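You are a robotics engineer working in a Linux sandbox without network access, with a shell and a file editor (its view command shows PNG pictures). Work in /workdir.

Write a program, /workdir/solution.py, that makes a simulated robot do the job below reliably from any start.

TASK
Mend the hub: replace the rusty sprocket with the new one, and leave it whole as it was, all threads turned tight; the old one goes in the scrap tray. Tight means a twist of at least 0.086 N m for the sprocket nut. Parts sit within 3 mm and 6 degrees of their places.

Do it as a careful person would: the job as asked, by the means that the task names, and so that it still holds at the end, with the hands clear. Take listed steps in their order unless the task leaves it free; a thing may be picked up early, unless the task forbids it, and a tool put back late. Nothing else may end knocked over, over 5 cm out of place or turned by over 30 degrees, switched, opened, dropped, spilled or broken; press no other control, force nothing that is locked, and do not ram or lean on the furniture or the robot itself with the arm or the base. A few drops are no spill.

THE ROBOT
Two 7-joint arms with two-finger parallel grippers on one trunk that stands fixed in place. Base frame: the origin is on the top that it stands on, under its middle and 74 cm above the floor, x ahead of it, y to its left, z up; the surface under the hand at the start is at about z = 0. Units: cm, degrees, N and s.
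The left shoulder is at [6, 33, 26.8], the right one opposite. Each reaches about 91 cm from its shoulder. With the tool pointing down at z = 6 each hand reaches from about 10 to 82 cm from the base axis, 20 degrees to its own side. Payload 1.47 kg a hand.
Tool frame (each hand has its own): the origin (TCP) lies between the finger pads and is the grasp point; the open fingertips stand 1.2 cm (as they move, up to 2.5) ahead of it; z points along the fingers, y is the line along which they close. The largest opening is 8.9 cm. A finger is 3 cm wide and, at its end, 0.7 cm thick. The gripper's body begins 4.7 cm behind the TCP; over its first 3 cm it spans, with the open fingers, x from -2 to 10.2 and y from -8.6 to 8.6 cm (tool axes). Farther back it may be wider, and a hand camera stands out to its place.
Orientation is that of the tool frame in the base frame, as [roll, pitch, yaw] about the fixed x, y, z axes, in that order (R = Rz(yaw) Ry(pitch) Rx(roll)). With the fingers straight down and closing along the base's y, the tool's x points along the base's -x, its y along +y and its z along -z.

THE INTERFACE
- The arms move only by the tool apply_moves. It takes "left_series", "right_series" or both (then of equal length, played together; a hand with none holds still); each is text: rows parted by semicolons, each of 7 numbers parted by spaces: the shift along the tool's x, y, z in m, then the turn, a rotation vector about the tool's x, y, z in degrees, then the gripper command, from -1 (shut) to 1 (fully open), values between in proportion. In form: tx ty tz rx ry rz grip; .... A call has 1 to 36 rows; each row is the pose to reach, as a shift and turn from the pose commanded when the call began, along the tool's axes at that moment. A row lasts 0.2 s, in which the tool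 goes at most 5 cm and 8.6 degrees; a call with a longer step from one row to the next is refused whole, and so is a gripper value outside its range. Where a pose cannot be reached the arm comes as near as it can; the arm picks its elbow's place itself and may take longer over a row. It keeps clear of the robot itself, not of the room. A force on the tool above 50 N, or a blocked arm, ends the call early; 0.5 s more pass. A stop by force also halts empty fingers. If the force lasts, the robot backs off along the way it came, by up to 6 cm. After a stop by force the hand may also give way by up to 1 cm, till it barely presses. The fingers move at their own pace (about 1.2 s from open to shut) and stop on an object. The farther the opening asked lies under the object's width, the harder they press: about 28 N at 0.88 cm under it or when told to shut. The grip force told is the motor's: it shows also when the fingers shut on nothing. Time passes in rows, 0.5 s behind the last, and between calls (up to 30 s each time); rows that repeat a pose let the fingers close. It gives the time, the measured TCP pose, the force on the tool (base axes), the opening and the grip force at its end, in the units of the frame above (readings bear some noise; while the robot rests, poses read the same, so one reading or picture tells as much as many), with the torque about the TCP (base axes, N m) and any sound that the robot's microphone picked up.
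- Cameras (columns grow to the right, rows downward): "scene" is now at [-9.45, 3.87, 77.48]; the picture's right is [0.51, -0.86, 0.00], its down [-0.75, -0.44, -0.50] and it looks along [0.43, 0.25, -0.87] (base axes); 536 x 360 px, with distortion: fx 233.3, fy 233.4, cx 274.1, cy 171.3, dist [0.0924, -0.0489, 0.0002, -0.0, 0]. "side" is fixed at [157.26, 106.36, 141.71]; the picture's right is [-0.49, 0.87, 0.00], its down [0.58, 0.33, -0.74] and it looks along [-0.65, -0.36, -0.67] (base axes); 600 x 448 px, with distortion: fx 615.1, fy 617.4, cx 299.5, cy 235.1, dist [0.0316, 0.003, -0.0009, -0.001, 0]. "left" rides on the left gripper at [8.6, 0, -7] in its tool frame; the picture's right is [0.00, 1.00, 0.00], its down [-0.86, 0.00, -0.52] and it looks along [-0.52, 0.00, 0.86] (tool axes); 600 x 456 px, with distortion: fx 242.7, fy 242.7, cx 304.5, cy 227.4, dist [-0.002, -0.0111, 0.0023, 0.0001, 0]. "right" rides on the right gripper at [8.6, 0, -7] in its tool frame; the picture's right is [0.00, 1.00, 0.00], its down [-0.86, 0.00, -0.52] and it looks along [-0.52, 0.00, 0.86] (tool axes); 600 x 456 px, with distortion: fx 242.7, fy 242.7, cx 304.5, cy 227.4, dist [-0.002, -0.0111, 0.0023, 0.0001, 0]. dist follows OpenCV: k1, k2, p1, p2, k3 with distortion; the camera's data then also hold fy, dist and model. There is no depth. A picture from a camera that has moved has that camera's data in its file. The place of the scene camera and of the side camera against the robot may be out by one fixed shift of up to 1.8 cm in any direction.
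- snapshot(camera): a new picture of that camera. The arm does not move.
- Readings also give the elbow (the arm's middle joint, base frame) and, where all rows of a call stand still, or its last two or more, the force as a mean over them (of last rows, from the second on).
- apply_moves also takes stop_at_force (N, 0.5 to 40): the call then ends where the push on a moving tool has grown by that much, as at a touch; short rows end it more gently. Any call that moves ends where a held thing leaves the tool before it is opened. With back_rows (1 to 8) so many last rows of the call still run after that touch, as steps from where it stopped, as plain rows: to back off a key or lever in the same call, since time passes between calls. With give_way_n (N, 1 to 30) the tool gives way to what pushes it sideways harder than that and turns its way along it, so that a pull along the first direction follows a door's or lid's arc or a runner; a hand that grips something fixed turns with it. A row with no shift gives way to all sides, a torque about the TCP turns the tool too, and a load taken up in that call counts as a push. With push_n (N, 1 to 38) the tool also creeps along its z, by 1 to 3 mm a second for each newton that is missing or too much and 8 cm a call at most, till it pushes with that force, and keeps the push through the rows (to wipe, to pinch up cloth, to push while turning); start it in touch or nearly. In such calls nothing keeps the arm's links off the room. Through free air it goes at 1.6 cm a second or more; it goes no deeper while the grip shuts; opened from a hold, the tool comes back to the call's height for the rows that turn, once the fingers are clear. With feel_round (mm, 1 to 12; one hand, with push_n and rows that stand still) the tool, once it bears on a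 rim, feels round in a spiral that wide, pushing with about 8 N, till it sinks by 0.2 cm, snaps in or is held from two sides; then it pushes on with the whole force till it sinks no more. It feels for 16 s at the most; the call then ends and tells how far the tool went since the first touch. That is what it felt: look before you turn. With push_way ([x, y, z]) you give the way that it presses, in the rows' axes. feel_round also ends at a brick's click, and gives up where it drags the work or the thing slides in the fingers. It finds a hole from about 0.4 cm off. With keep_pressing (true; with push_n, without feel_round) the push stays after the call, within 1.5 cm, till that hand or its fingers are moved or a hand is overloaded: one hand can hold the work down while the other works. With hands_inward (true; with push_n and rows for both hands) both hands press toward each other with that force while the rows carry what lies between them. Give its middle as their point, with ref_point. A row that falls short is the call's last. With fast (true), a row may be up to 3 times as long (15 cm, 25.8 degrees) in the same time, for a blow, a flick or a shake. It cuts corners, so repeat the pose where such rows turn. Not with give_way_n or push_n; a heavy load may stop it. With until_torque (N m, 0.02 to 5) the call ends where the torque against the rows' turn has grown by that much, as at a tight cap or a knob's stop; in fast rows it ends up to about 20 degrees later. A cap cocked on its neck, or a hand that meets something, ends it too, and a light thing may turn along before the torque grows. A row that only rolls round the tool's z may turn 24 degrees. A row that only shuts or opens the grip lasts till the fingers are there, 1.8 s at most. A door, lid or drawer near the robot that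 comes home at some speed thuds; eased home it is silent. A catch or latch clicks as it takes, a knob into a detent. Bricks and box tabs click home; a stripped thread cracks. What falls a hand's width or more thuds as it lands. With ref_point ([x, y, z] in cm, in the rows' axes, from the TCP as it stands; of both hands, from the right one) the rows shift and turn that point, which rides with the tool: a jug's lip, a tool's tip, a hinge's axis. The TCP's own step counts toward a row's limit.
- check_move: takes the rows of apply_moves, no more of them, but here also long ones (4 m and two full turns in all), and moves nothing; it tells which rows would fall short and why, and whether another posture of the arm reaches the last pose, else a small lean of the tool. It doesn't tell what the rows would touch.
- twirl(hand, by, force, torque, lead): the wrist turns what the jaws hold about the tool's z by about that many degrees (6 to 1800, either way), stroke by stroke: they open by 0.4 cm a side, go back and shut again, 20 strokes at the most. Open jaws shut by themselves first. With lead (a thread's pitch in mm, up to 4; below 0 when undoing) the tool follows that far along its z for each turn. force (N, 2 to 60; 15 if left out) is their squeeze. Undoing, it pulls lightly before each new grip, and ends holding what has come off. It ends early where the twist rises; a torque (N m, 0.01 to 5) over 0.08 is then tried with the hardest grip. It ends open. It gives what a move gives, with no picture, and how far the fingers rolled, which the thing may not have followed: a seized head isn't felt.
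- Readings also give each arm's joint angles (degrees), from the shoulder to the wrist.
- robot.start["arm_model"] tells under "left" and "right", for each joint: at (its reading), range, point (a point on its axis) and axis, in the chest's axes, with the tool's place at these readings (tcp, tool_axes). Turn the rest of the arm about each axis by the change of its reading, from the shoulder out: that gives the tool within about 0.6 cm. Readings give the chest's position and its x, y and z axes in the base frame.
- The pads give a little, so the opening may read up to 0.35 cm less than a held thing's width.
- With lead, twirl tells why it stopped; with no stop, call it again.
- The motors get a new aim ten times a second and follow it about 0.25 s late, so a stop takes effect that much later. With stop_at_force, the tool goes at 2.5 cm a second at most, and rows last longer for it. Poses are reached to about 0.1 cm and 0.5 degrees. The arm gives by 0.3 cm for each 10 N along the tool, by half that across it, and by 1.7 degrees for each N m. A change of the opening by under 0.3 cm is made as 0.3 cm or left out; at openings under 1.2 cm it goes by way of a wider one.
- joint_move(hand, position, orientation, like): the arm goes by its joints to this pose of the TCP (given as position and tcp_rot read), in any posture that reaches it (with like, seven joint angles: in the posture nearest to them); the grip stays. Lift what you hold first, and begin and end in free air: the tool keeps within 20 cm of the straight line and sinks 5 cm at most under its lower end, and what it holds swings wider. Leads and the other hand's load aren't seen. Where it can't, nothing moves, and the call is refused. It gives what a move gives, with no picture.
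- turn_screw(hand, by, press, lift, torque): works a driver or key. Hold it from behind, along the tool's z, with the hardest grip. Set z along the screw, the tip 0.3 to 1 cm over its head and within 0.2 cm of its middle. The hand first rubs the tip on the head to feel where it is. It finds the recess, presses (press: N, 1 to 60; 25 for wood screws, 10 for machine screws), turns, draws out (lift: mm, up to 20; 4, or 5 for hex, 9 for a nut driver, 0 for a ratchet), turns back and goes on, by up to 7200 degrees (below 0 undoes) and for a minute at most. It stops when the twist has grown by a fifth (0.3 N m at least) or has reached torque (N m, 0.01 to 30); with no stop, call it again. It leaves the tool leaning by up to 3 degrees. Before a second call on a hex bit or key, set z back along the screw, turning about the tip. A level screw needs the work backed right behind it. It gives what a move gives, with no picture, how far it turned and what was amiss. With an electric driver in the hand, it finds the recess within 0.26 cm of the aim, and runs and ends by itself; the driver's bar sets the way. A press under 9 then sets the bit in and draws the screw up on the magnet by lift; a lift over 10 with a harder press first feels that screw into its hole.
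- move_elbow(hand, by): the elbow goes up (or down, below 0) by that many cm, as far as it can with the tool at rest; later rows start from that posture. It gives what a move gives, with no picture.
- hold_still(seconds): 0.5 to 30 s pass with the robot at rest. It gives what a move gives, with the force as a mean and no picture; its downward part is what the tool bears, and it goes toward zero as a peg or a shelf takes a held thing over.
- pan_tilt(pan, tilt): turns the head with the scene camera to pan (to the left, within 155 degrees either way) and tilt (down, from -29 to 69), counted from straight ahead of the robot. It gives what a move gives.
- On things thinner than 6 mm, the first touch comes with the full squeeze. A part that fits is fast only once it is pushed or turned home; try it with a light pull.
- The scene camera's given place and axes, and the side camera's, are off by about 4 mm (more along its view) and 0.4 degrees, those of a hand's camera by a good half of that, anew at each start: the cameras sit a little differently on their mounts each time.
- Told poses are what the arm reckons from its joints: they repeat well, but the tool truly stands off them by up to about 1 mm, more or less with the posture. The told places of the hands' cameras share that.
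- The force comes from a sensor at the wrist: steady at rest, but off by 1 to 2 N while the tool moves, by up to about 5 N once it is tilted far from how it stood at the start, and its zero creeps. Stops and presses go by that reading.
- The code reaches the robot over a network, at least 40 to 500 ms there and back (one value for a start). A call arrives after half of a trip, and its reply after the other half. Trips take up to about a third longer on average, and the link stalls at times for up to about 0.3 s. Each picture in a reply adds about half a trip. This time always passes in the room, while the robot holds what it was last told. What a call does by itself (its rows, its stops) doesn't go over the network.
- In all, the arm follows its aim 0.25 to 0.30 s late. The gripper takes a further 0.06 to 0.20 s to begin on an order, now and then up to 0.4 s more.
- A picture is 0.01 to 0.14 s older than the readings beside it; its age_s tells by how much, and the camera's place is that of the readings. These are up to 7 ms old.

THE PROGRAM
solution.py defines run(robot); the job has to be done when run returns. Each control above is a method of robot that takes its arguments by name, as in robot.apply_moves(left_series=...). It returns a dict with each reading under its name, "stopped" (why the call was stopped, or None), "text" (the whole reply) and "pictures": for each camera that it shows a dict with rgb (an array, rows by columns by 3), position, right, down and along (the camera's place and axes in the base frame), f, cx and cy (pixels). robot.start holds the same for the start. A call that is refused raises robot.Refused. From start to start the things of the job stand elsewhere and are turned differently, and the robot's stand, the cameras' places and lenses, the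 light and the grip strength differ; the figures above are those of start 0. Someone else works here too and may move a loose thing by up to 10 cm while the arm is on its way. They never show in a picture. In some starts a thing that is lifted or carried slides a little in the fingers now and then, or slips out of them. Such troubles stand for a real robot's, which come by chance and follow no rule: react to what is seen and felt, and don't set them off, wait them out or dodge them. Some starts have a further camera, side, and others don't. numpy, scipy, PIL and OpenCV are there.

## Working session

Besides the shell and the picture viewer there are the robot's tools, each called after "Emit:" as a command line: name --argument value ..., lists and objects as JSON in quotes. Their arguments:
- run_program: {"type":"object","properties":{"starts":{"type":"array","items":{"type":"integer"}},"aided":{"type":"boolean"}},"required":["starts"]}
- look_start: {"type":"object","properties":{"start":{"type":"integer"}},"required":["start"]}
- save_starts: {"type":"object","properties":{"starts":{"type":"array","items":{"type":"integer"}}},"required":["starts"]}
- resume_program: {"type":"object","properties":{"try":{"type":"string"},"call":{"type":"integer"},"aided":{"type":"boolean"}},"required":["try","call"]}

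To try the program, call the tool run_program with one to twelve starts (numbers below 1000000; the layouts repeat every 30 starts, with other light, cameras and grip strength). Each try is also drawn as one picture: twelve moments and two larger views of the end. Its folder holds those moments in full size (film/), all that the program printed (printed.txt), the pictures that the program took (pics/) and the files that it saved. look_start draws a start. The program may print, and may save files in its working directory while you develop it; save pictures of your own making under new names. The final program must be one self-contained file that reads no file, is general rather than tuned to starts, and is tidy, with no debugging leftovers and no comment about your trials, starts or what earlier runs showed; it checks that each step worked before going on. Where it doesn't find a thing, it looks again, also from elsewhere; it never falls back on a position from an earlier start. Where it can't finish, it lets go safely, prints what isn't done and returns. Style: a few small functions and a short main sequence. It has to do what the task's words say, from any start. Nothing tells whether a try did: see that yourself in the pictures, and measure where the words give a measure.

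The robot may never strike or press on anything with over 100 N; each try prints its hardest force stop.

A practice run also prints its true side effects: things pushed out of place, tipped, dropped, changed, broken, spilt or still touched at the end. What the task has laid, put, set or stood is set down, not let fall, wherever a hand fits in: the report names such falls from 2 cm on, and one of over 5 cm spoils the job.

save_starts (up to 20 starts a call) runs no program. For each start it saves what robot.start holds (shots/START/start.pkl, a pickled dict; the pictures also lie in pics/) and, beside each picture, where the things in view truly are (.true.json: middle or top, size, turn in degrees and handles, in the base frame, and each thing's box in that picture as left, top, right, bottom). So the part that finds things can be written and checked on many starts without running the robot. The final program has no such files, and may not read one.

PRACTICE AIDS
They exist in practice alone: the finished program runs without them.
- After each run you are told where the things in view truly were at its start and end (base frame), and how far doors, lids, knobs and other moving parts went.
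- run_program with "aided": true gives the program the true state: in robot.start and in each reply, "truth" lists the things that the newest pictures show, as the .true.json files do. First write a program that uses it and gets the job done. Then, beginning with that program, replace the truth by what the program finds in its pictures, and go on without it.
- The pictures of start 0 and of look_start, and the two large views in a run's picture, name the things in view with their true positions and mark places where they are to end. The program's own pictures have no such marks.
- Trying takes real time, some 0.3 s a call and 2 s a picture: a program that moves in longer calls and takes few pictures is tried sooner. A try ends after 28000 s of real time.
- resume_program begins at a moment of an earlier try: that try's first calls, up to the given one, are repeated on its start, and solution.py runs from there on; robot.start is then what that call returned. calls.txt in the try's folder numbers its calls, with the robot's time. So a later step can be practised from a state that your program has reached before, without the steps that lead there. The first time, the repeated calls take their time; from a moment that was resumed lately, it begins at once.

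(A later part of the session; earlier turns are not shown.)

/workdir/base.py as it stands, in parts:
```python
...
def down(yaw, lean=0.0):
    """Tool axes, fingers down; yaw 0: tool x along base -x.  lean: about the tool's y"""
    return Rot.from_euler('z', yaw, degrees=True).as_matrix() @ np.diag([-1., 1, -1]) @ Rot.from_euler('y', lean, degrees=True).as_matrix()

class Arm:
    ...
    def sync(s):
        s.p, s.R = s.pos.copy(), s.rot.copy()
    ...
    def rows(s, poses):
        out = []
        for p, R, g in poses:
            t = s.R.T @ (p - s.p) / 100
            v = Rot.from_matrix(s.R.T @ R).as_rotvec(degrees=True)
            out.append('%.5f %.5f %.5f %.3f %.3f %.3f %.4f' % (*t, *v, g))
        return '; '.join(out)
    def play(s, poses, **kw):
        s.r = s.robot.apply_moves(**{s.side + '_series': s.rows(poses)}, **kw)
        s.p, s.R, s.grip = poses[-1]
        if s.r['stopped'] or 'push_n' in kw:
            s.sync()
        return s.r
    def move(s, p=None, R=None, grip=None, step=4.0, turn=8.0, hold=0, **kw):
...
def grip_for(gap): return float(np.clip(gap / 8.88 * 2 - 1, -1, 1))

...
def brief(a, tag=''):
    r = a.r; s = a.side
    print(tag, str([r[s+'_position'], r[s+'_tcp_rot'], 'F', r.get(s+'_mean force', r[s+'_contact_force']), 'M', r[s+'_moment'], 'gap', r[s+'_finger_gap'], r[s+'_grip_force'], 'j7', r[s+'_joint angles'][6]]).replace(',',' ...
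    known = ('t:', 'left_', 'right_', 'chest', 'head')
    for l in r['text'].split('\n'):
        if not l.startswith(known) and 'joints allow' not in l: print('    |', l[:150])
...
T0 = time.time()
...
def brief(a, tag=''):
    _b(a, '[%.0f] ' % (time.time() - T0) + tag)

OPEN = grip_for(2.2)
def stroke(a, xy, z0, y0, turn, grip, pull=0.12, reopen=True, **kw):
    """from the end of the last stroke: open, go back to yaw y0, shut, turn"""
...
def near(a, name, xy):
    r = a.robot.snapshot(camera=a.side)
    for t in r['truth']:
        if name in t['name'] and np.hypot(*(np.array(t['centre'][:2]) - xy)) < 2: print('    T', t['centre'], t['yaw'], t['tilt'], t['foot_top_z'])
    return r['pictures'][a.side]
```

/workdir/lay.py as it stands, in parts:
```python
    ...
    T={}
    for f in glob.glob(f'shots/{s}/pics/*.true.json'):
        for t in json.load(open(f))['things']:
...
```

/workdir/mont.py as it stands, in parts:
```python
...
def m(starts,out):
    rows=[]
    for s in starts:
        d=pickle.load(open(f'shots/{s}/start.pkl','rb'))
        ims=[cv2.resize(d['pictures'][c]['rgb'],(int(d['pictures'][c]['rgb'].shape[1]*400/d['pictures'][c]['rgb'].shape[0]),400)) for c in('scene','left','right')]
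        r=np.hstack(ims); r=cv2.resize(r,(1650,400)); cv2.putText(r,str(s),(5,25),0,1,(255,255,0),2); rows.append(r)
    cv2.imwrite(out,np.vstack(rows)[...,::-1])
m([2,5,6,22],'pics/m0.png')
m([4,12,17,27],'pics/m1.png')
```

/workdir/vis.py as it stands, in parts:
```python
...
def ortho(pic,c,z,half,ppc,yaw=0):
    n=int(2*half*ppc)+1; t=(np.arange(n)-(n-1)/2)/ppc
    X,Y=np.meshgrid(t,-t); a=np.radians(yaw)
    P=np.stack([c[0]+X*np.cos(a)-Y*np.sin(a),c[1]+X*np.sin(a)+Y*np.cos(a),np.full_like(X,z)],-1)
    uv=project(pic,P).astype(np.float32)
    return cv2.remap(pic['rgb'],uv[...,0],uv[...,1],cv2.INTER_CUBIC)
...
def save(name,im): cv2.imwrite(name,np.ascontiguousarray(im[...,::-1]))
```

Emit:
run_program --starts '[0,1]' --aided true

```text
start 0: the program ran to its end; ended at 72 s after 53 calls; force stops 0; side effects: none; picture: runs/009_start0/film.png
truly, at the start (base frame, cm): new sprocket middle [17.6, 13.2, 2.0], turned -136.0 degrees; sprocket nut middle [30.8, 28.3, 10.0], turned -135.0 degrees; sprocket nut middle [35.3, 32.8, 10.0], turned -135.0 degrees; sprocket nut middle [30.8, 37.3, 10.0], turned -135.0 degrees; sprocket nut middle [26.3, 32.8, 10.0], turned -135.0 degrees; rusty sprocket middle [30.8, 32.8, 9.2], turned -135.0 degrees; scrap top [47.9, 53.2, 0.4], turned -134.0 degrees; scrap tray middle [47.9, 53.2, 1.8], turned -134.0 degrees; sprocket rest middle [17.6, 13.2, 0.8], turned -136.0 degrees; leaflet middle [60.7, 9.4, 13.3], turned -129.0 degrees
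truly, at the end (base frame, cm): new sprocket middle [17.6, 13.2, 2.0], turned -136.0 degrees; sprocket nut middle [30.8, 28.3, 10.0], turned -135.0 degrees; sprocket nut middle [35.3, 32.8, 10.0], turned -135.0 degrees; sprocket nut middle [30.8, 37.3, 10.0], turned -135.0 degrees; sprocket nut middle [26.3, 32.8, 10.0], turned -135.0 degrees; rusty sprocket middle [30.8, 32.8, 9.2], turned -135.0 degrees; scrap top [47.9, 53.2, 0.4], turned -134.0 degrees; scrap tray middle [47.9, 53.2, 1.8], turned -134.0 degrees; sprocket rest middle [17.6, 13.2, 0.8], turned -136.0 degrees; leaflet middle [60.7, 9.4, 13.3], turned -129.0 degrees
': [1.7, 1.7, 1.0], 'yaw': -135.0, 'tilt': 0, 'foot_top_z': [9.5, 10.5]}, {'name': 'sprocket nut', 'centre': [35.3, 32.8, 10.0], 'size': [1.7, 1.7, 1.0], 'yaw': -135.0, 'tilt': 0, 'foot_top_z': [9.5, 10.5]}, {'name': 'sprocket nut', 'centre': [30.8, 37.3, 10.0], 'size': [1.7, 1.7, 1.0], 'yaw': -135.0, 'tilt': 0, 'foot_top_z': [9.5, 10.5]}, {'name': 'sprocket nut', 'centre': [26.3, 32.8, 10.0], 'size': [1.7, 1.7, 1.0], 'yaw': -135.0, 'tilt': 0, 'foot_top_z': [9.5, 10.5]}, {'name': 'rusty sprocket', 'centre': [30.8, 32.8, 9.2], 'size': [15.2, 15.2, 0.7], 'yaw': -135.0, 'tilt': 0, 'foot_top_z': [8.8, 9.5]}, {'name': 'scrap', 'top': [47.9, 53.2, 0.4], 'size': [20.4, 20.4], 'yaw': -134.0}, {'name': 'scrap tray', 'centre': [47.9, 53.2, 1.8], 'size': [21.0, 21.0, 3.5], 'yaw': -134.0, 'tilt': 0, 'foot_top_z': [0.0, 3.5]}, {'name': 'sprocket rest', 'centre': [17.6, 13.2, 0.8], 'size': [17.0, 9.4, 1.6], 'yaw': -136.0, 'tilt': 0, 'foot_top_z': [0.0, 1.6]}, {'name': 'leaflet', 'centre': [60.7, 9.4, 13.3], 'size': [42.0, 19.3, 26.5], 'yaw': -129.0, 'tilt': 0, 'foot_top_z': [0.0, 26.5]}], 'pictures': {}}
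{'stopped': None, 'text': 'every row is in reach', 'every row is in reach': '', 'truth': [{'name': 'new sprocket', 'centre': [17.6, 13.2, 2.0], 'size': [15.2, 15.2, 0.7], 'yaw': -136.0, 'tilt': 0, 'foot_top_z': [1.6, 2.3]}, {'name': 'sprocket nut', 'centre': [30.8, 28.3, 10.0], 'size': [1.7, 1.7, 1.0], 'yaw': -135.0, 'tilt': 0, 'foot_top_z': [9.5, 10.5]}, {'name': 'sprocket nut', 'centre': [35.3, 32.8, 10.0], 'size': [1.7, 1.7, 1.0], 'yaw': -135.0, 'tilt': 0, 'foot_top_z': [9.5, 10.5]}, {'name': 'sprocket nut', 'centre': [30.8, 37.3, 10.0], 'size': [1.7, 1.7, 1.0], 'yaw': -135.0, 'tilt': 0, 'foot_top_z': [9.5, 10.5]}, {'name': 'sprocket nut', 'centre': [26.3, 32.8, 10.0], 'size': [1.7, 1.7, 1.0], 'yaw': -135.0, 'tilt': 0, 'foot_top_z': [9.5, 10.5]}, {'name': 'rusty sprocket', 'centre': [30.8, 32.8, 9.2], 'size': [15.2, 15.2, 0.7], 'yaw': -135.0, 'tilt': 0, 'foot_top_z': [8.8, 9.5]}, {'name': 'scrap', 'top': [47.9, 53.2, 0.4], 'size': [20.4, 20.4], 'yaw': -134.0}, {'name': 'scrap tray', 'centre': [47.9, 53.2, 1.8], 'size': [21.0, 21.0, 3.5], 'yaw': -134.0, 'tilt': 0, 'foot_top_z': [0.0, 3.5]}, {'name': 'sprocket rest', 'centre': [17.6, 13.2, 0.8], 'size': [17.0, 9.4, 1.6], 'yaw': -136.0, 'tilt': 0, 'foot_top_z': [0.0, 1.6]}, {'name': 'leaflet', 'centre': [60.7, 9.4, 13.3], 'size': [42.0, 19.3, 26.5], 'yaw': -129.0, 'tilt': 0, 'foot_top_z': [0.0, 26.5]}], 'pictures': {}}

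start 1: the program ran to its end; ended at 63 s after 53 calls; force stops 0; side effects: none; picture: runs/009_start1/film.png
truly, at the start (base frame, cm): new sprocket middle [22.3, 11.5, 2.0], turned -153.0 degrees; sprocket nut middle [30.8, 28.3, 10.0], turned -135.0 degrees; sprocket nut middle [35.3, 32.8, 10.0], turned -135.0 degrees; sprocket nut middle [30.8, 37.3, 10.0], turned -135.0 degrees; sprocket nut middle [26.3, 32.8, 10.0], turned -135.0 degrees; rusty sprocket middle [30.8, 32.8, 9.2], turned -135.0 degrees; scrap top [44.4, 56.0, 0.4], turned -168.0 degrees; scrap tray middle [44.4, 56.0, 1.8], turned -168.0 degrees; leaflet middle [66.5, 13.4, 13.3], turned -134.0 degrees; sprocket rest middle [22.3, 11.5, 0.8], turned -153.0 degrees
truly, at the end (base frame, cm): new sprocket middle [22.3, 11.5, 2.0], turned -153.0 degrees; sprocket nut middle [30.8, 28.3, 10.0], turned -135.0 degrees; sprocket nut middle [35.3, 32.8, 10.0], turned -135.0 degrees; sprocket nut middle [30.8, 37.3, 10.0], turned -135.0 degrees; sprocket nut middle [26.3, 32.8, 10.0], turned -135.0 degrees; rusty sprocket middle [30.8, 32.8, 9.2], turned -135.0 degrees; scrap top [44.4, 56.0, 0.4], turned -168.0 degrees; sprocket rest middle [22.3, 11.5, 0.8], turned -153.0 degrees; scrap tray middle [44.4, 56.0, 1.8], turned -168.0 degrees; leaflet middle [66.5, 13.4, 13.3], turned -134.0 degrees
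 [1.7, 1.7, 1.0], 'yaw': -135.0, 'tilt': 0, 'foot_top_z': [9.5, 10.5]}, {'name': 'sprocket nut', 'centre': [35.3, 32.8, 10.0], 'size': [1.7, 1.7, 1.0], 'yaw': -135.0, 'tilt': 0, 'foot_top_z': [9.5, 10.5]}, {'name': 'sprocket nut', 'centre': [30.8, 37.3, 10.0], 'size': [1.7, 1.7, 1.0], 'yaw': -135.0, 'tilt': 0, 'foot_top_z': [9.5, 10.5]}, {'name': 'sprocket nut', 'centre': [26.3, 32.8, 10.0], 'size': [1.7, 1.7, 1.0], 'yaw': -135.0, 'tilt': 0, 'foot_top_z': [9.5, 10.5]}, {'name': 'rusty sprocket', 'centre': [30.8, 32.8, 9.2], 'size': [15.2, 15.2, 0.7], 'yaw': -135.0, 'tilt': 0, 'foot_top_z': [8.8, 9.5]}, {'name': 'scrap', 'top': [44.4, 56.0, 0.4], 'size': [20.4, 20.4], 'yaw': -168.0}, {'name': 'sprocket rest', 'centre': [22.3, 11.5, 0.8], 'size': [17.0, 9.4, 1.6], 'yaw': -153.0, 'tilt': 0, 'foot_top_z': [0.0, 1.6]}, {'name': 'scrap tray', 'centre': [44.4, 56.0, 1.8], 'size': [21.0, 21.0, 3.5], 'yaw': -168.0, 'tilt': 0, 'foot_top_z': [0.0, 3.5]}, {'name': 'leaflet', 'centre': [66.5, 13.4, 13.3], 'size': [42.0, 19.3, 26.5], 'yaw': -134.0, 'tilt': 0, 'foot_top_z': [0.0, 26.5]}], 'pictures': {}}
{'stopped': None, 'text': 'every row is in reach', 'every row is in reach': '', 'truth': [{'name': 'new sprocket', 'centre': [22.3, 11.5, 2.0], 'size': [15.2, 15.2, 0.7], 'yaw': -153.0, 'tilt': 0, 'foot_top_z': [1.6, 2.3]}, {'name': 'sprocket nut', 'centre': [30.8, 28.3, 10.0], 'size': [1.7, 1.7, 1.0], 'yaw': -135.0, 'tilt': 0, 'foot_top_z': [9.5, 10.5]}, {'name': 'sprocket nut', 'centre': [35.3, 32.8, 10.0], 'size': [1.7, 1.7, 1.0], 'yaw': -135.0, 'tilt': 0, 'foot_top_z': [9.5, 10.5]}, {'name': 'sprocket nut', 'centre': [30.8, 37.3, 10.0], 'size': [1.7, 1.7, 1.0], 'yaw': -135.0, 'tilt': 0, 'foot_top_z': [9.5, 10.5]}, {'name': 'sprocket nut', 'centre': [26.3, 32.8, 10.0], 'size': [1.7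, 1.7, 1.0], 'yaw': -135.0, 'tilt': 0, 'foot_top_z': [9.5, 10.5]}, {'name': 'rusty sprocket', 'centre': [30.8, 32.8, 9.2], 'size': [15.2, 15.2, 0.7], 'yaw': -135.0, 'tilt': 0, 'foot_top_z': [8.8, 9.5]}, {'name': 'scrap', 'top': [44.4, 56.0, 0.4], 'size': [20.4, 20.4], 'yaw': -168.0}, {'name': 'sprocket rest', 'centre': [22.3, 11.5, 0.8], 'size': [17.0, 9.4, 1.6], 'yaw': -153.0, 'tilt': 0, 'foot_top_z': [0.0, 1.6]}, {'name': 'scrap tray', 'centre': [44.4, 56.0, 1.8], 'size': [21.0, 21.0, 3.5], 'yaw': -168.0, 'tilt': 0, 'foot_top_z': [0.0, 3.5]}, {'name': 'leaflet', 'centre': [66.5, 13.4, 13.3], 'size': [42.0, 19.3, 26.5], 'yaw': -134.0, 'tilt': 0, 'foot_top_z': [0.0, 26.5]}], 'pictures': {}}
```

```bash
cd /workdir; cat $(ls -d runs/* | tail -2 | head -1)/printed.txt | head -9; ls -l --time-style=full-iso $(ls -d runs/* | tail -2 | sed 's/$/\/calls.txt/')
```

```text
arrive [-0.3  0.3  0.1] [-0.1  0.1 -0.1] | stay [-0.3  0.3  0.1] [-0.1  0.1  0.1] | stay [-0.3  0.3  0.1] [-0.1  0.1 -0. ] | 
+x [-0.6  0.4  0.1] [-0.1  0.1  0.1] | +x [0.4 0.  0.1] [-0.1  0.1 -0. ] | +x [0.1 0.  0.1] [-0.1  0.1 -0. ] | +x [-0.2  0.   0.1] [-0.1  0.1  0.1] | +x [-0.5  0.   0.1] [-0.1  0.1  0.1] | +x [-0.   0.3  0. ] [-0.1  0.1  0.1] | 
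-x [0.2 0.3 0. ] [-0.1  0.1  0.1] | -x [-0.2 -0.6  0.1] [-0.1  0.1 -0. ] | -x [ 0.1 -0.5  0. ] [-0.1  0.1 -0. ] | -x [ 0.4 -0.5  0. ] [-0.1  0.1 -0. ] | -x [ 0.7 -0.5  0. ] [-0.1  0.1 -0. ] | -x [-0.5  0.1  0.1] [-0.1  0.1 -0. ] | 
+y [-0.5 -0.2  0. ] [-0.1  0.1 -0. ] | +y [ 0.3  0.2 -0.3] [-0.1  0.1  0.1] | +y [ 0.3 -0.1 -0.2] [-0.1  0.1  0.1] | +y [-0.1  0.3 -0.1] [-0.1  0.1  0.1] | +y [ 0.  -0.1 -0.2] [-0.1  0.1  0.1] | +y [ 0.  -0.4 -0.2] [-0.1  0.1  0.1] | 
-y [ 0.  -0.1 -0.2] [-0.1  0.1  0.1] | -y [ 0.   0.2 -0.2] [-0.1  0.1  0.1] | -y [ 0.   0.5 -0.2] [-0.1  0.1 -0. ] | -y [ 0.3 -0.1 -0.2] [-0.1  0.1 -0. ] | -y [ 0.3  0.3 -0.2] [-0.1  0.1 -0. ] | -y [ 0.3  0.6 -0.2] [-0.1  0.1 -0. ] | 
-z [-0.6  0.   0.5] [-0.1  0.1 -0. ] | -z [-0.6  0.  -0.4] [-0.1  0.1 -0. ] | -z [0.  0.  0.2] [-0.1  0.1 -0. ] | -z [ 0.   0.1 -0.4] [-0.1  0.1 -0. ] | -z [-0.2  0.2 -0.1] [-0.1  0.1 -0. ] | -z [-0.2  0.1  0.4] [-0.1  0.1 -0. ] | 
from above [ 0.1  0.2 -0.1] [-0.1  0.1 -0. ] | from above [-0.1  0.3 -0.1] [-0.1  0.1 -0. ] | from above [ 0.1  0.1 -0.1] [-0.1  0.1 -0. ] | from above [-0.1 -0.1 -0.3] [-0.1  0.1 -0. ] | 
dither [-0.2 -0.2  0.2] [-0.1  0.1 -0. ] | dither [ 0.1 -0.3 -0.1] [-0.1  0.1 -0. ] | dither [ 0.2 -0.5 -0.3] [-0.1  0.1 -0. ] | dither [ 0.1 -0.3  0. ] [-0.1  0.1 -0. ] | 
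yaw [ 0.1 -0.3 -0.1] [-0.1  0.1 -0.3] | yaw [ 0.1 -0.3 -0.1] [-0.1  0.1 -0. ] | yaw [ 0.1 -0.3 -0.1] [-0.1  0.1  0.2] | yaw [ 0.1 -0.3 -0.1] [-0.1  0.1 -0.2] | yaw [ 0.1 -0.3 -0.1] [-0.1  0.1 -0. ] | 
-rw-r--r-- 1 agent agent 1150 1970-01-01 00:00:00.000000000 +0000 runs/009_start0/calls.txt
-rw-r--r-- 1 agent agent 1149 1970-01-01 00:00:00.000000000 +0000 runs/009_start1/calls.txt
```

```bash
cd /workdir; cat > map1.py <<'E'
import pickle,cv2,numpy as np,json,glob
from vis import *
def things(s):
    T={}
    for f in glob.glob(f'shots/{s}/pics/*.true.json'):
        for t in json.load(open(f))['things']: T[t['name']]=t
    return T
if __name__=='__main__':
  ims=[]
  for s in (27,2,17,6,22,21):
    d=pickle.load(open(f'shots/{s}/start.pkl','rb'))
    im=ortho(d['pictures']['scene'],(30,0),0,85,3.4).copy()
    px=lambda p:(int((p[0]-30+85)*3.4),int((85-p[1])*3.4))
    for k in range(-80,121,20):
        cv2.line(im,px((k,-85)),px((k,85)),(0,0,0),1);cv2.line(im,px((-55,k)),px((115,k)),(0,0,0),1)
    for sh in (33,-33): cv2.circle(im,px((6,sh)),20,(255,0,0),2)
    cv2.circle(im,px((0,0)),3,(255,0,0),2)
    for n,t in things(s).items():
        if 'centre' in t and 'nut' not in n:
            b=cv2.boxPoints((t['centre'][:2],t['size'][:2],t['yaw'])); cv2.polylines(im,[np.array([px(q) for q in b])],True,(255,0,255),1)
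    cv2.putText(im,str(s),(5,25),0,1,(255,255,0),2); ims.append(im)
  save('pics/m0.png',np.vstack([np.hstack(ims[:3]),np.hstack(ims[3:])]))
E
python3 map1.py
```

```text
(no output)
```

View /workdir/pics/m0.png

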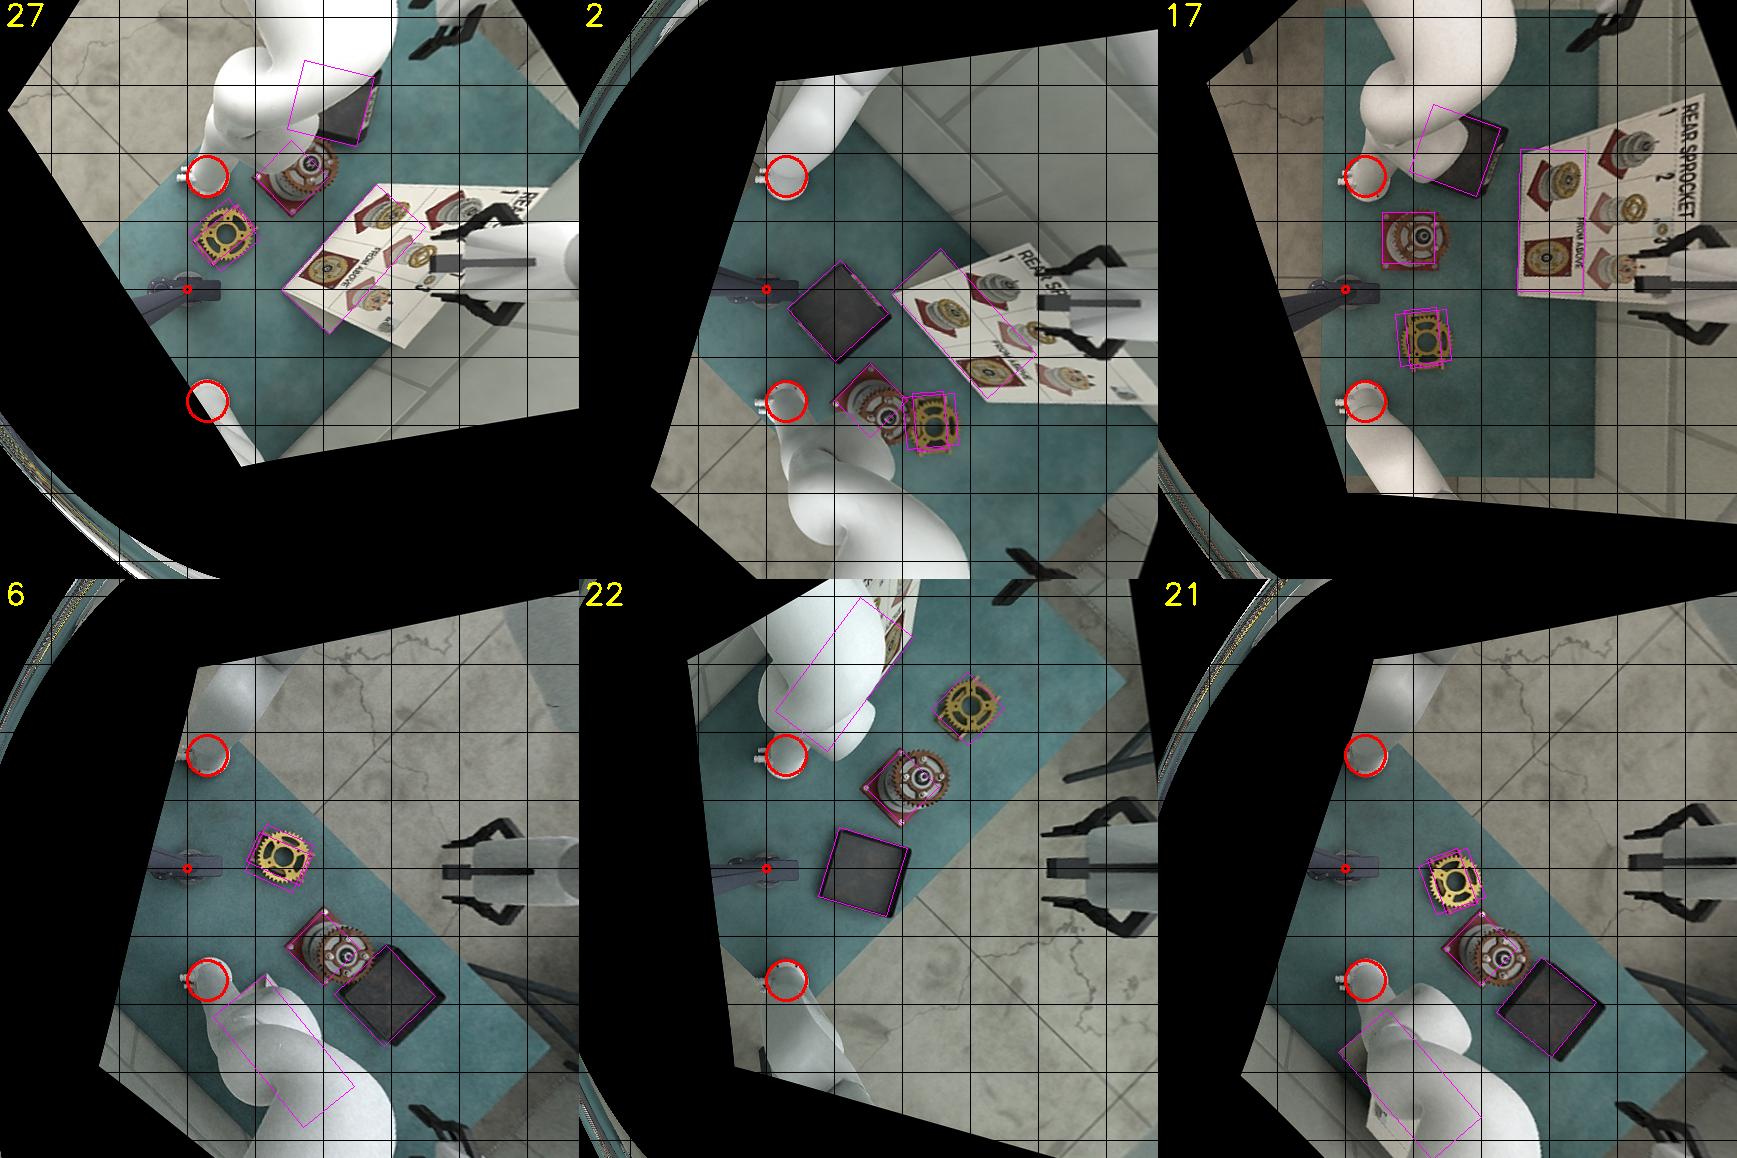

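```bash
cd /workdir; cat > ex8.py <<'E'
def run(robot):
    T = {}
    def upd(r):
        for t in r['truth']:
            if 'centre' in t: T[t['name']] = t
        return r
    upd(robot.start)
    H = np.array(T['rusty sprocket']['centre'][:2]); hy = T['rusty sprocket']['yaw']
    side = 'left' if H[1] > 0 else 'right'
    A = Arm(robot, side); B = Arm(robot, 'right' if side == 'left' else 'left')
    sh = lambda a: np.array([6, 33 if a.side == 'left' else -33])
    az = lambda a, p: np.degrees(np.arctan2(*(p[:2] - sh(a))[::-1]))
    d = B.p[:2] - sh(B); d /= np.linalg.norm(d)
    B.move([*B.p[:2], 45]); B.move([*(sh(B) + 24 * d), 58]); print('park', B.pos, B.r[B.side + '_joint angles'], B.r[B.side + '_elbow'])
    pics = [upd(robot.snapshot(camera='scene'))['pictures']['scene']]
    A.yaw = 0 if abs(180 - az(A, A.p)) < 180 else -360
    def path(a, p, yaw, p0=None, y0=None):
        p0 = a.p if p0 is None else p0; y0 = a.yaw if y0 is None else y0
        n = int(max(1, np.ceil(np.linalg.norm(p - p0) / 4), np.ceil(abs(yaw - y0) / 8)))
        return [(p0 + (p - p0) * k / n, down(y0 + (yaw - y0) * k / n), a.grip) for k in range(1, n + 1)]
    def go(p, yaw, **kw):
        P = path(A, np.array(p, float), yaw)
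        for i in range(0, len(P), 18): A.play(P[i:i + 18], **kw)
        A.yaw = yaw
        e = np.linalg.norm(A.pos - p); w = np.degrees(Rot.from_matrix(A.rot @ down(yaw).T).magnitude())
        if e > 0.2 or w > 0.8 or A.r['stopped']: print('  SHORT', p, yaw, round(e, 2), round(w, 1), A.r[side + '_joint angles'], A.r['text'].split('\n')[-1][:200])
    def chk(ways):
        return robot.check_move(**{side + '_series': A.rows([(np.array(p, float), down(y), A.grip) for p, y in ways])})['text'].replace('\n', ' / ')[:260]
    def shot(name):
        p = upd(robot.snapshot(camera=side))['pictures'][side]; p['name'] = name; p['tcp'] = A.pos; p['R'] = A.rot; p['gap'] = A.gap; p['T'] = dict(T); pics.append(p)
    w0 = az(A, H) - 180
    go([*H, A.p[2]], w0 + np.clip(A.yaw - w0, -120, 120)); shot('high')
    s = np.sign(A.yaw - w0)
    for k in range(4):
        go([*H, 15], w0 + s * (120 - 80 * k)); shot('cal')
    A.move(grip=OPEN)
    for k in range(4):
        n = H + 4.5 * np.array([np.cos(np.radians(hy + 45 + 90 * k)), np.sin(np.radians(hy + 45 + 90 * k))])
        w = az(A, n) - 180
        go([*n, 15], w); go([*n, 13.6], w); shot('nut')
        print('nut r %.1f' % np.linalg.norm(n - sh(A)), A.r[side + '_joint angles'], chk([([*n, 12.2], w + a) for a in (0, -70, -140, -70, 0, 70, 140)]))
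        go([*n, 15], w)
    A.move(grip=grip_for(8.1))
    go([*H, 18], w0)
    N = np.array(T['new sprocket']['centre'][:2]); go([*N, 18], az(A, N) - 180); shot('new hi')
    N = np.array(T['new sprocket']['centre'][:2]); ny = T['new sprocket']['yaw']; w = az(A, N) - 180
    y = w + (ny - w + 45) % 90 - 45
    for k in (0, -1, 1): print('new r %.1f w %.0f' % (np.linalg.norm(N - sh(A)), y + 90 * k - w), chk([([*N, 18], y + 90 * k), ([*N, 3.4], y + 90 * k)]))
    go([*N, 18], y); go([*N, 6], y); shot('new lo')
    N2 = np.array(T['new sprocket']['centre'][:2])
    if np.linalg.norm(N2 - N) > 0.3: print('MOVED', N, T['new sprocket'], T.get('sprocket rest'))
    elif np.linalg.norm(A.pos - A.p) < 0.3:
        go([*N, 3.4], y, stop_at_force=10); A.move(grip=-1); print('grip', A.gap, A.r[side + '_joint angles'])
        for p, yy in (([*N, 8], y), ([*N, 18], y), ([*H, 18], y + (hy - y + 45) % 90 - 45), ([*N, 18], y), ([*N, 4], y)):
            go(p, yy); shot('held'); t = T['new sprocket']; print('  held', np.round(np.array(t['centre']) - A.pos, 1), t['tilt'], A.gap, end='')
            if A.gap < 7: print('LOST', t); break
        else: go([*N, 3.4], y); A.move(grip=grip_for(8.1)); go([*N, 10], y)
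    pickle.dump(pics, open('ex.pkl', 'wb'))
    print('real', round(time.time() - T0), 'T0', round(T0 % 10000))
E
cat base.py ex8.py > solution.py
```

```text
(no output)
```

Emit:
run_program --starts '[15,27,5,6,2,22]' --aided true

```text
start 15: the program ran to its end; ended at 62 s after 48 calls; force stops 0; side effects: none; picture: runs/010_start15/film.png
truly, at the start (base frame, cm): new sprocket middle [16.4, 19.2, 2.0], turned -119.0 degrees; sprocket nut middle [30.8, 28.3, 10.0], turned -135.0 degrees; sprocket nut middle [35.3, 32.8, 10.0], turned -135.0 degrees; sprocket nut middle [30.8, 37.3, 10.0], turned -135.0 degrees; sprocket nut middle [26.3, 32.8, 10.0], turned -135.0 degrees; rusty sprocket middle [30.8, 32.8, 9.2], turned -135.0 degrees; scrap top [46.5, 52.1, 0.4], turned -156.0 degrees; leaflet middle [60.9, 7.6, 13.3], turned -132.0 degrees; scrap tray middle [46.5, 52.1, 1.8], turned -156.0 degrees
truly, at the end (base frame, cm): new sprocket middle [16.5, 19.2, 2.0], turned -119.0 degrees; sprocket nut middle [30.8, 28.3, 10.0], turned -135.0 degrees; sprocket nut middle [35.3, 32.8, 10.0], turned -135.0 degrees; sprocket nut middle [30.8, 37.3, 10.0], turned -135.0 degrees; sprocket nut middle [26.3, 32.8, 10.0], turned -135.0 degrees; rusty sprocket middle [30.8, 32.8, 9.2], turned -135.0 degrees; scrap top [46.5, 52.1, 0.4], turned -156.0 degrees; sprocket rest middle [16.4, 19.2, 0.8], turned -119.0 degrees
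park [ 24.64 -17.73  57.97] [25.6, -22.6, 7.2, 75.4, 3.4, 127.0, -145.7] [-0.1, -35.19, 55.92]
nut r 25.2 [14.5, -38.7, -4.1, 166.1, -3.3, 52.8, 2.4] every row is in reach
nut r 29.3 [8.2, -28.0, -8.2, 159.2, -5.1, 49.0, 3.7] every row is in reach
nut r 25.2 [0.0, -39.6, -10.8, 166.2, -8.4, 53.2, 6.6] every row is in reach
nut r 20.3 [6.7, -55.8, -7.1, 173.8, -6.6, 61.8, 5.5] every row is in reach
new r 17.3 w 24 left hand would fall short: row 2 (row 2: the arm would meet the robot's body; short by 0.5 cm and 0.0 degrees; no clear posture reaches the last pose from here; it does with the tool turned by [13.0, -7.0, 0.0] degrees about the base axes)
new r 17.3 w -66 left hand would fall short: row 2 (row 2: the arm would meet the robot's body; short by 2.0 cm and 0.0 degrees; another posture of the arm reaches the last pose)
new r 17.3 w 114 left hand would fall short: row 2 (row 2: the arm would meet the robot's body; short by 2.0 cm and 0.0 degrees; another posture of the arm reaches the last pose)
  SHORT [np.float64(16.4), np.float64(19.2), 3.4] -209.0 0.49 0.2 [97.5, -111.2, -90.4, 181.0, -89.8, 111.2, 69.5] head pan, tilt: [59.6, 56.3]
grip 3.89 [99.2, -112.3, -86.9, 180.6, -86.5, 111.9, 70.9]
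  SHORT [np.float64(16.4), np.float64(19.2), 8] -209.0 0.33 0.2 [105.1, -109.6, -72.4, 178.3, -73.2, 110.2, 74.4] head pan, tilt: [59.6, 56.3]
  held [ 0.1 -0.  -5.7] 0 0.0LOST {'name': 'new sprocket', 'centre': [16.5, 19.2, 2.0], 'size': [15.2, 15.2, 0.7], 'yaw': -119.0, 'tilt': 0, 'foot_top_z': [1.6, 2.3]}
real 44 T0 6750

start 27: the program ran to its end; ended at 59 s after 59 calls; force stops 0; side effects: none; picture: runs/010_start27/film.png
truly, at the start (base frame, cm): new sprocket middle [11.0, 15.8, 2.0], turned -141.0 degrees; sprocket nut middle [30.8, 28.3, 10.0], turned -135.0 degrees; sprocket nut middle [35.3, 32.8, 10.0], turned -135.0 degrees; sprocket nut middle [30.8, 37.3, 10.0], turned -135.0 degrees; sprocket nut middle [26.3, 32.8, 10.0], turned -135.0 degrees; rusty sprocket middle [30.8, 32.8, 9.2], turned -135.0 degrees; scrap top [42.3, 54.6, 0.4], turned -104.0 degrees; leaflet middle [48.9, 8.8, 13.3], turned -132.0 degrees; scrap tray middle [42.3, 54.6, 1.8], turned -104.0 degrees; sprocket rest middle [11.0, 15.8, 0.8], turned -141.0 degrees
truly, at the end (base frame, cm): new sprocket middle [11.1, 15.8, 2.0], turned -140.0 degrees; sprocket nut middle [30.8, 28.3, 10.0], turned -135.0 degrees; sprocket nut middle [35.3, 32.8, 10.0], turned -135.0 degrees; sprocket nut middle [30.8, 37.3, 10.0], turned -135.0 degrees; sprocket nut middle [26.3, 32.8, 10.0], turned -135.0 degrees; rusty sprocket middle [30.8, 32.8, 9.2], turned -135.0 degrees; scrap top [42.3, 54.6, 0.4], turned -104.0 degrees; sprocket rest middle [11.0, 15.8, 0.8], turned -141.0 degrees; leaflet middle [48.9, 8.8, 13.3], turned -132.0 degrees
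park [ 21.73 -14.71  57.94] [49.7, -22.3, -0.2, 75.4, -0.2, 126.9, -130.4] [1.99, -37.81, 55.9]
nut r 25.2 [4.5, -39.0, 7.0, 166.1, 5.3, 53.0, -3.9] every row is in reach
nut r 29.3 [-3.0, -27.9, 3.7, 159.2, 2.1, 48.9, -1.5] every row is in reach
nut r 25.2 [-9.4, -39.1, -0.5, 166.3, -0.3, 52.8, 0.0] every row is in reach
nut r 20.3 [-1.8, -55.2, 2.5, 173.5, 2.6, 61.8, -2.1] every row is in reach
new r 17.9 w 23 every row is in reach
new r 17.9 w -67 every row is in reach
new r 17.9 w 113 left hand would fall short: row 2 (row 2: the arm would meet the robot's body; short by 1.2 cm and 0.0 degrees; another posture of the arm reaches the last pose)
grip 7.4 [116.2, -76.5, -78.4, 180.9, -78.6, 76.1, 66.2]
  held [-0.   0.1 -1.4] 0 7.4  held [ 0.  -0.  -1.5] 0 7.4  held [-0.  -0.1 -1.5] 0 7.4  held [-0.   0.1 -1.5] 0 7.4  held [-0.   0.  -1.5] 0 7.4real 48 T0 6758

start 5: the program ran to its end; ended at 70 s after 59 calls; force stops 0; side effects: none; picture: runs/010_start5/film.png
truly, at the start (base frame, cm): new sprocket middle [21.8, -9.8, 2.0], turned -65.0 degrees; sprocket nut middle [21.8, 11.8, 10.0], turned -90.0 degrees; sprocket nut middle [21.8, 18.2, 10.0], turned -90.0 degrees; sprocket nut middle [15.4, 18.2, 10.0], turned -90.0 degrees; sprocket nut middle [15.4, 11.8, 10.0], turned -90.0 degrees; rusty sprocket middle [18.6, 15.0, 9.2], turned -90.0 degrees; scrap top [31.7, 36.1, 0.4], turned -89.0 degrees; scrap tray middle [31.7, 36.1, 1.8], turned -89.0 degrees; leaflet middle [58.4, 4.9, 13.3], turned -103.0 degrees; sprocket rest middle [21.8, -9.8, 0.8], turned -65.0 degrees
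truly, at the end (base frame, cm): new sprocket middle [21.8, -9.8, 2.0], turned -64.0 degrees; sprocket nut middle [21.8, 11.8, 10.0], turned -90.0 degrees; sprocket nut middle [21.8, 18.2, 10.0], turned -90.0 degrees; sprocket nut middle [15.4, 18.2, 10.0], turned -90.0 degrees; sprocket nut middle [15.4, 11.8, 10.0], turned -90.0 degrees; rusty sprocket middle [18.6, 15.0, 9.2], turned -90.0 degrees; scrap top [31.7, 36.1, 0.4], turned -89.0 degrees; sprocket rest middle [21.8, -9.8, 0.8], turned -64.0 degrees; leaflet middle [58.4, 4.9, 13.3], turned -103.0 degrees
park [ 22.43 -15.45  58.  ] [41.1, -22.4, 3.0, 75.4, 1.4, 127.0, -135.3] [1.1, -36.9, 55.9]
nut r 26.4 [44.4, -35.7, 9.4, 164.1, 7.1, 51.5, -5.8] every row is in reach
nut r 21.6 [39.3, -50.5, 4.3, 171.9, 4.0, 58.6, -3.6] every row is in reach
nut r 17.6 [50.7, -66.9, 8.1, 177.5, 7.9, 69.5, -6.6] every row is in reach
nut r 23.2 [54.8, -45.9, 12.4, 169.3, 10.7, 56.5, -8.6] every row is in reach
new r 45.6 w 5 every row is in reach
new r 45.6 w -85 every row is in reach
new r 45.6 w 95 every row is in reach
grip 7.39 [50.5, 18.0, 18.7, 131.5, -10.6, 31.8, 12.1]
  held [ 0.1 -0.  -1.4] 0 7.39  held [ 0.  -0.  -1.4] 0 7.39  held [-0.  -0.1 -1.4] 0 7.39  held [ 0.  -0.1 -1.5] 0 7.39  held [ 0.1  0.1 -1.5] 0 7.39real 55 T0 6760

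start 6: the program ran to its end; ended at 55 s after 59 calls; force stops 0; side effects: none; picture: runs/010_start6/film.png
truly, at the start (base frame, cm): new sprocket middle [27.2, 2.7, 2.0], turned 156.0 degrees; sprocket nut middle [35.4, -23.7, 10.0], turned 135.0 degrees; sprocket nut middle [39.9, -28.2, 10.0], turned 135.0 degrees; sprocket nut middle [44.4, -23.7, 10.0], turned 135.0 degrees; sprocket nut middle [39.9, -19.2, 10.0], turned 135.0 degrees; rusty sprocket middle [39.9, -23.7, 9.2], turned 135.0 degrees; scrap top [58.3, -37.6, 0.4], turned 134.0 degrees; leaflet middle [28.5, -53.9, 13.3], turned 129.0 degrees; sprocket rest middle [27.2, 2.7, 0.8], turned 156.0 degrees; scrap tray middle [58.3, -37.6, 1.8], turned 134.0 degrees
truly, at the end (base frame, cm): new sprocket middle [27.3, 2.6, 2.0], turned 156.0 degrees; sprocket nut middle [35.4, -23.7, 10.0], turned 135.0 degrees; sprocket nut middle [39.9, -28.2, 10.0], turned 135.0 degrees; sprocket nut middle [44.4, -23.7, 10.0], turned 135.0 degrees; sprocket nut middle [39.9, -19.2, 10.0], turned 135.0 degrees; rusty sprocket middle [39.9, -23.7, 9.2], turned 135.0 degrees; scrap top [58.3, -37.6, 0.4], turned 134.0 degrees; sprocket rest middle [27.2, 2.7, 0.8], turned 156.0 degrees
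park [24.08 17.31 57.96] [30.2, -22.7, 5.6, 75.6, 2.8, 127.0, -142.9] [0.1, 35.79, 55.8]
nut r 30.8 [-12.8, -28.0, 31.3, 156.2, 18.3, 49.6, -14.2] every row is in reach
nut r 34.2 [-20.9, -19.1, 29.0, 150.3, 12.6, 47.3, -9.8] every row is in reach
nut r 39.5 [-20.3, -7.7, 33.6, 140.3, 6.1, 46.3, -4.8] every row is in reach
nut r 36.6 [-13.7, -14.6, 35.7, 145.9, 11.8, 46.7, -9.1] every row is in reach
new r 41.5 w 7 every row is in reach
new r 41.5 w -83 every row is in reach
new r 41.5 w 97 every row is in reach
grip 7.41 [8.4, 17.6, 48.7, 139.5, -26.5, 31.3, 12.8]
  held [ 0.   0.  -1.4] 0 7.41  held [ 0.1  0.1 -1.4] 0 7.41  held [ 0.   0.1 -1.4] 0 7.41  held [-0.   0.1 -1.4] 0 7.41  held [ 0.   0.1 -1.4] 0 7.41real 46 T0 6751

start 2: the program ran to its end; ended at 55 s after 59 calls; force stops 0; side effects: none; picture: runs/010_start2/film.png
truly, at the start (base frame, cm): new sprocket middle [48.4, -38.9, 2.0], turned -85.0 degrees; sprocket nut middle [35.3, -32.8, 10.0], turned -45.0 degrees; sprocket nut middle [30.8, -28.3, 10.0], turned -45.0 degrees; sprocket nut middle [26.3, -32.8, 10.0], turned -45.0 degrees; sprocket nut middle [30.8, -37.3, 10.0], turned -45.0 degrees; rusty sprocket middle [30.8, -32.8, 9.2], turned -45.0 degrees; scrap top [21.1, -6.4, 0.4], turned -48.0 degrees; leaflet middle [58.2, -10.2, 13.3], turned -48.0 degrees; sprocket rest middle [48.4, -38.9, 0.8], turned -85.0 degrees; scrap tray middle [21.1, -6.4, 1.8], turned -48.0 degrees
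truly, at the end (base frame, cm): new sprocket middle [48.5, -38.8, 2.0], turned -85.0 degrees; sprocket nut middle [35.3, -32.8, 10.0], turned -45.0 degrees; sprocket nut middle [30.8, -28.3, 10.0], turned -45.0 degrees; sprocket nut middle [26.3, -32.8, 10.0], turned -45.0 degrees; sprocket nut middle [30.8, -37.3, 10.0], turned -45.0 degrees; rusty sprocket middle [30.8, -32.8, 9.2], turned -45.0 degrees; scrap top [21.1, -6.4, 0.4], turned -48.0 degrees; sprocket rest middle [48.4, -38.9, 0.8], turned -85.0 degrees; leaflet middle [58.2, -10.2, 13.3], turned -48.0 degrees; scrap tray middle [21.1, -6.4, 1.8], turned -48.0 degrees
park [24.05 17.11 57.95] [28.1, -22.7, 7.0, 75.5, 3.3, 127.0, -143.4] [-0.0, 35.48, 55.81]
nut r 29.3 [-2.6, -28.0, 3.1, 159.3, 1.9, 48.9, -1.6] every row is in reach
nut r 25.2 [4.9, -39.1, 6.6, 166.2, 5.1, 52.9, -3.5] every row is in reach
nut r 20.3 [-1.5, -55.6, 2.6, 173.9, 2.4, 61.7, -1.5] every row is in reach
nut r 25.2 [-10.2, -38.9, 0.2, 166.2, 0.2, 53.0, -0.3] every row is in reach
new r 42.8 w 13 every row is in reach
new r 42.8 w -77 every row is in reach
new r 42.8 w 103 every row is in reach
grip 7.4 [-7.8, 13.0, -0.1, 137.8, -0.2, 29.5, -12.6]
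  held [ 0.1 -0.  -1.4] 0 7.4  held [ 0.1  0.  -1.4] 0 7.4  held [ 0.1  0.1 -1.5] 0 7.4  held [ 0.1  0.1 -1.5] 0 7.4  held [ 0.1  0.  -1.4] 0 7.4real 44 T0 6749

start 22: the program ran to its end; ended at 57 s after 59 calls; force stops 0; side effects: none; picture: runs/010_start22/film.png
truly, at the start (base frame, cm): new sprocket middle [59.4, 46.7, 2.0], turned 46.0 degrees; sprocket nut middle [39.9, 28.3, 10.0], turned 45.0 degrees; sprocket nut middle [35.4, 23.8, 10.0], turned 45.0 degrees; sprocket nut middle [39.9, 19.3, 10.0], turned 45.0 degrees; sprocket nut middle [44.4, 23.8, 10.0], turned 45.0 degrees; rusty sprocket middle [39.9, 23.8, 9.2], turned 45.0 degrees; scrap top [28.6, -1.3, 0.4], turned 73.0 degrees; leaflet middle [23.0, 56.9, 13.3], turned 53.0 degrees; scrap tray middle [28.6, -1.3, 1.8], turned 73.0 degrees
truly, at the end (base frame, cm): new sprocket middle [59.5, 46.6, 2.0], turned 46.0 degrees; sprocket nut middle [39.9, 28.3, 10.0], turned 45.0 degrees; sprocket nut middle [35.4, 23.8, 10.0], turned 45.0 degrees; sprocket nut middle [39.9, 19.3, 10.0], turned 45.0 degrees; sprocket nut middle [44.4, 23.8, 10.0], turned 45.0 degrees; rusty sprocket middle [39.9, 23.8, 9.2], turned 45.0 degrees; scrap top [28.6, -1.3, 0.4], turned 73.0 degrees; sprocket rest middle [59.3, 46.7, 0.8], turned 46.0 degrees; leaflet middle [23.0, 56.9, 13.3], turned 53.0 degrees
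park [ 22.78 -15.92  57.99] [39.4, -22.7, 3.2, 75.6, 1.5, 126.9, -136.7] [0.8, -36.88, 55.89]
nut r 34.2 [-10.3, -17.5, 18.4, 150.3, 7.6, 46.9, -6.1] every row is in reach
nut r 30.8 [-2.8, -25.8, 20.7, 156.4, 11.9, 48.7, -9.5] every row is in reach
nut r 36.6 [-2.8, -13.3, 24.9, 146.1, 7.7, 46.4, -5.9] every row is in reach
nut r 39.5 [-7.8, -6.8, 21.3, 140.4, 3.5, 46.2, -2.9] every row is in reach
new r 55.1 w 32 every row is in reach
new r 55.1 w -58 every row is in reach
new r 55.1 w 122 every row is in reach
grip 7.38 [-16.9, 30.8, 2.9, 109.0, -2.3, 40.5, 33.1]
  held [ 0.1  0.  -1.5] 0 7.38  held [ 0.1 -0.  -1.5] 0 7.38  held [ 0.1  0.1 -1.6] 0 7.38  held [ 0.1 -0.  -1.5] 0 7.38  held [ 0.1 -0.  -1.5] 0 7.38real 49 T0 6750
```

```bash
cd /workdir; cat > ex9.py <<'E'
def run(robot):
    L = Arm(robot, 'left'); L.grip = -1
    n = np.array([35.33, 32.82]); z = 12.85
    L.move([*n, 13.1], down(-285), grip=-1); L.move(grip=OPEN); L.move([*n, z])
    for k in range(6):
        stroke(L, n, z, 15, -300, -1, pull=0.0); z -= 0.125 * 300 / 360
        brief(L, 'stroke %.2f' % L.p[2])
    near(L, 'nut', n)
    stroke(L, n, z, 15, -120, -1, pull=0.0); near(L, 'nut', n)
    y = -105
    def mz(k=4): return np.mean([robot.hold_still(seconds=0.5)['left_moment'][2] for _ in range(k)])
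    for k in range(20):
        y -= 15 if k < 10 else 10
        L.move([*n, L.p[2] - 0.004], down(y), hold=1)
        r = robot.snapshot(camera='left'); t = [t for t in r['truth'] if 'nut' in t['name'] and t['centre'][0] > 35 and t['centre'][2] > 5][0]
        print(y, 'rot', L.r['left_tcp_rot'][2], 'nut', t['yaw'], t['centre'][2], 'M %.3f' % mz(), 'gap', L.gap, L.r['left_mean force'], L.r['text'].split('\n')[-1][:80] if 'head' not in L.r['text'].split('\n')[-1] else '')
    L.move(grip=OPEN); L.move([*n, L.p[2]], down(-165), hold=1); print('zero %.3f' % mz())
    for tq in (0.12, 0.2, 0.3, 0.5):
        L.r = robot.twirl(hand='left', by=120, lead=1.25, torque=tq); L.sync(); brief(L, 'twirl %.2f' % tq); near(L, 'nut', n)
E
cat base.py ex9.py > solution.py
```

```text
(no output)
```

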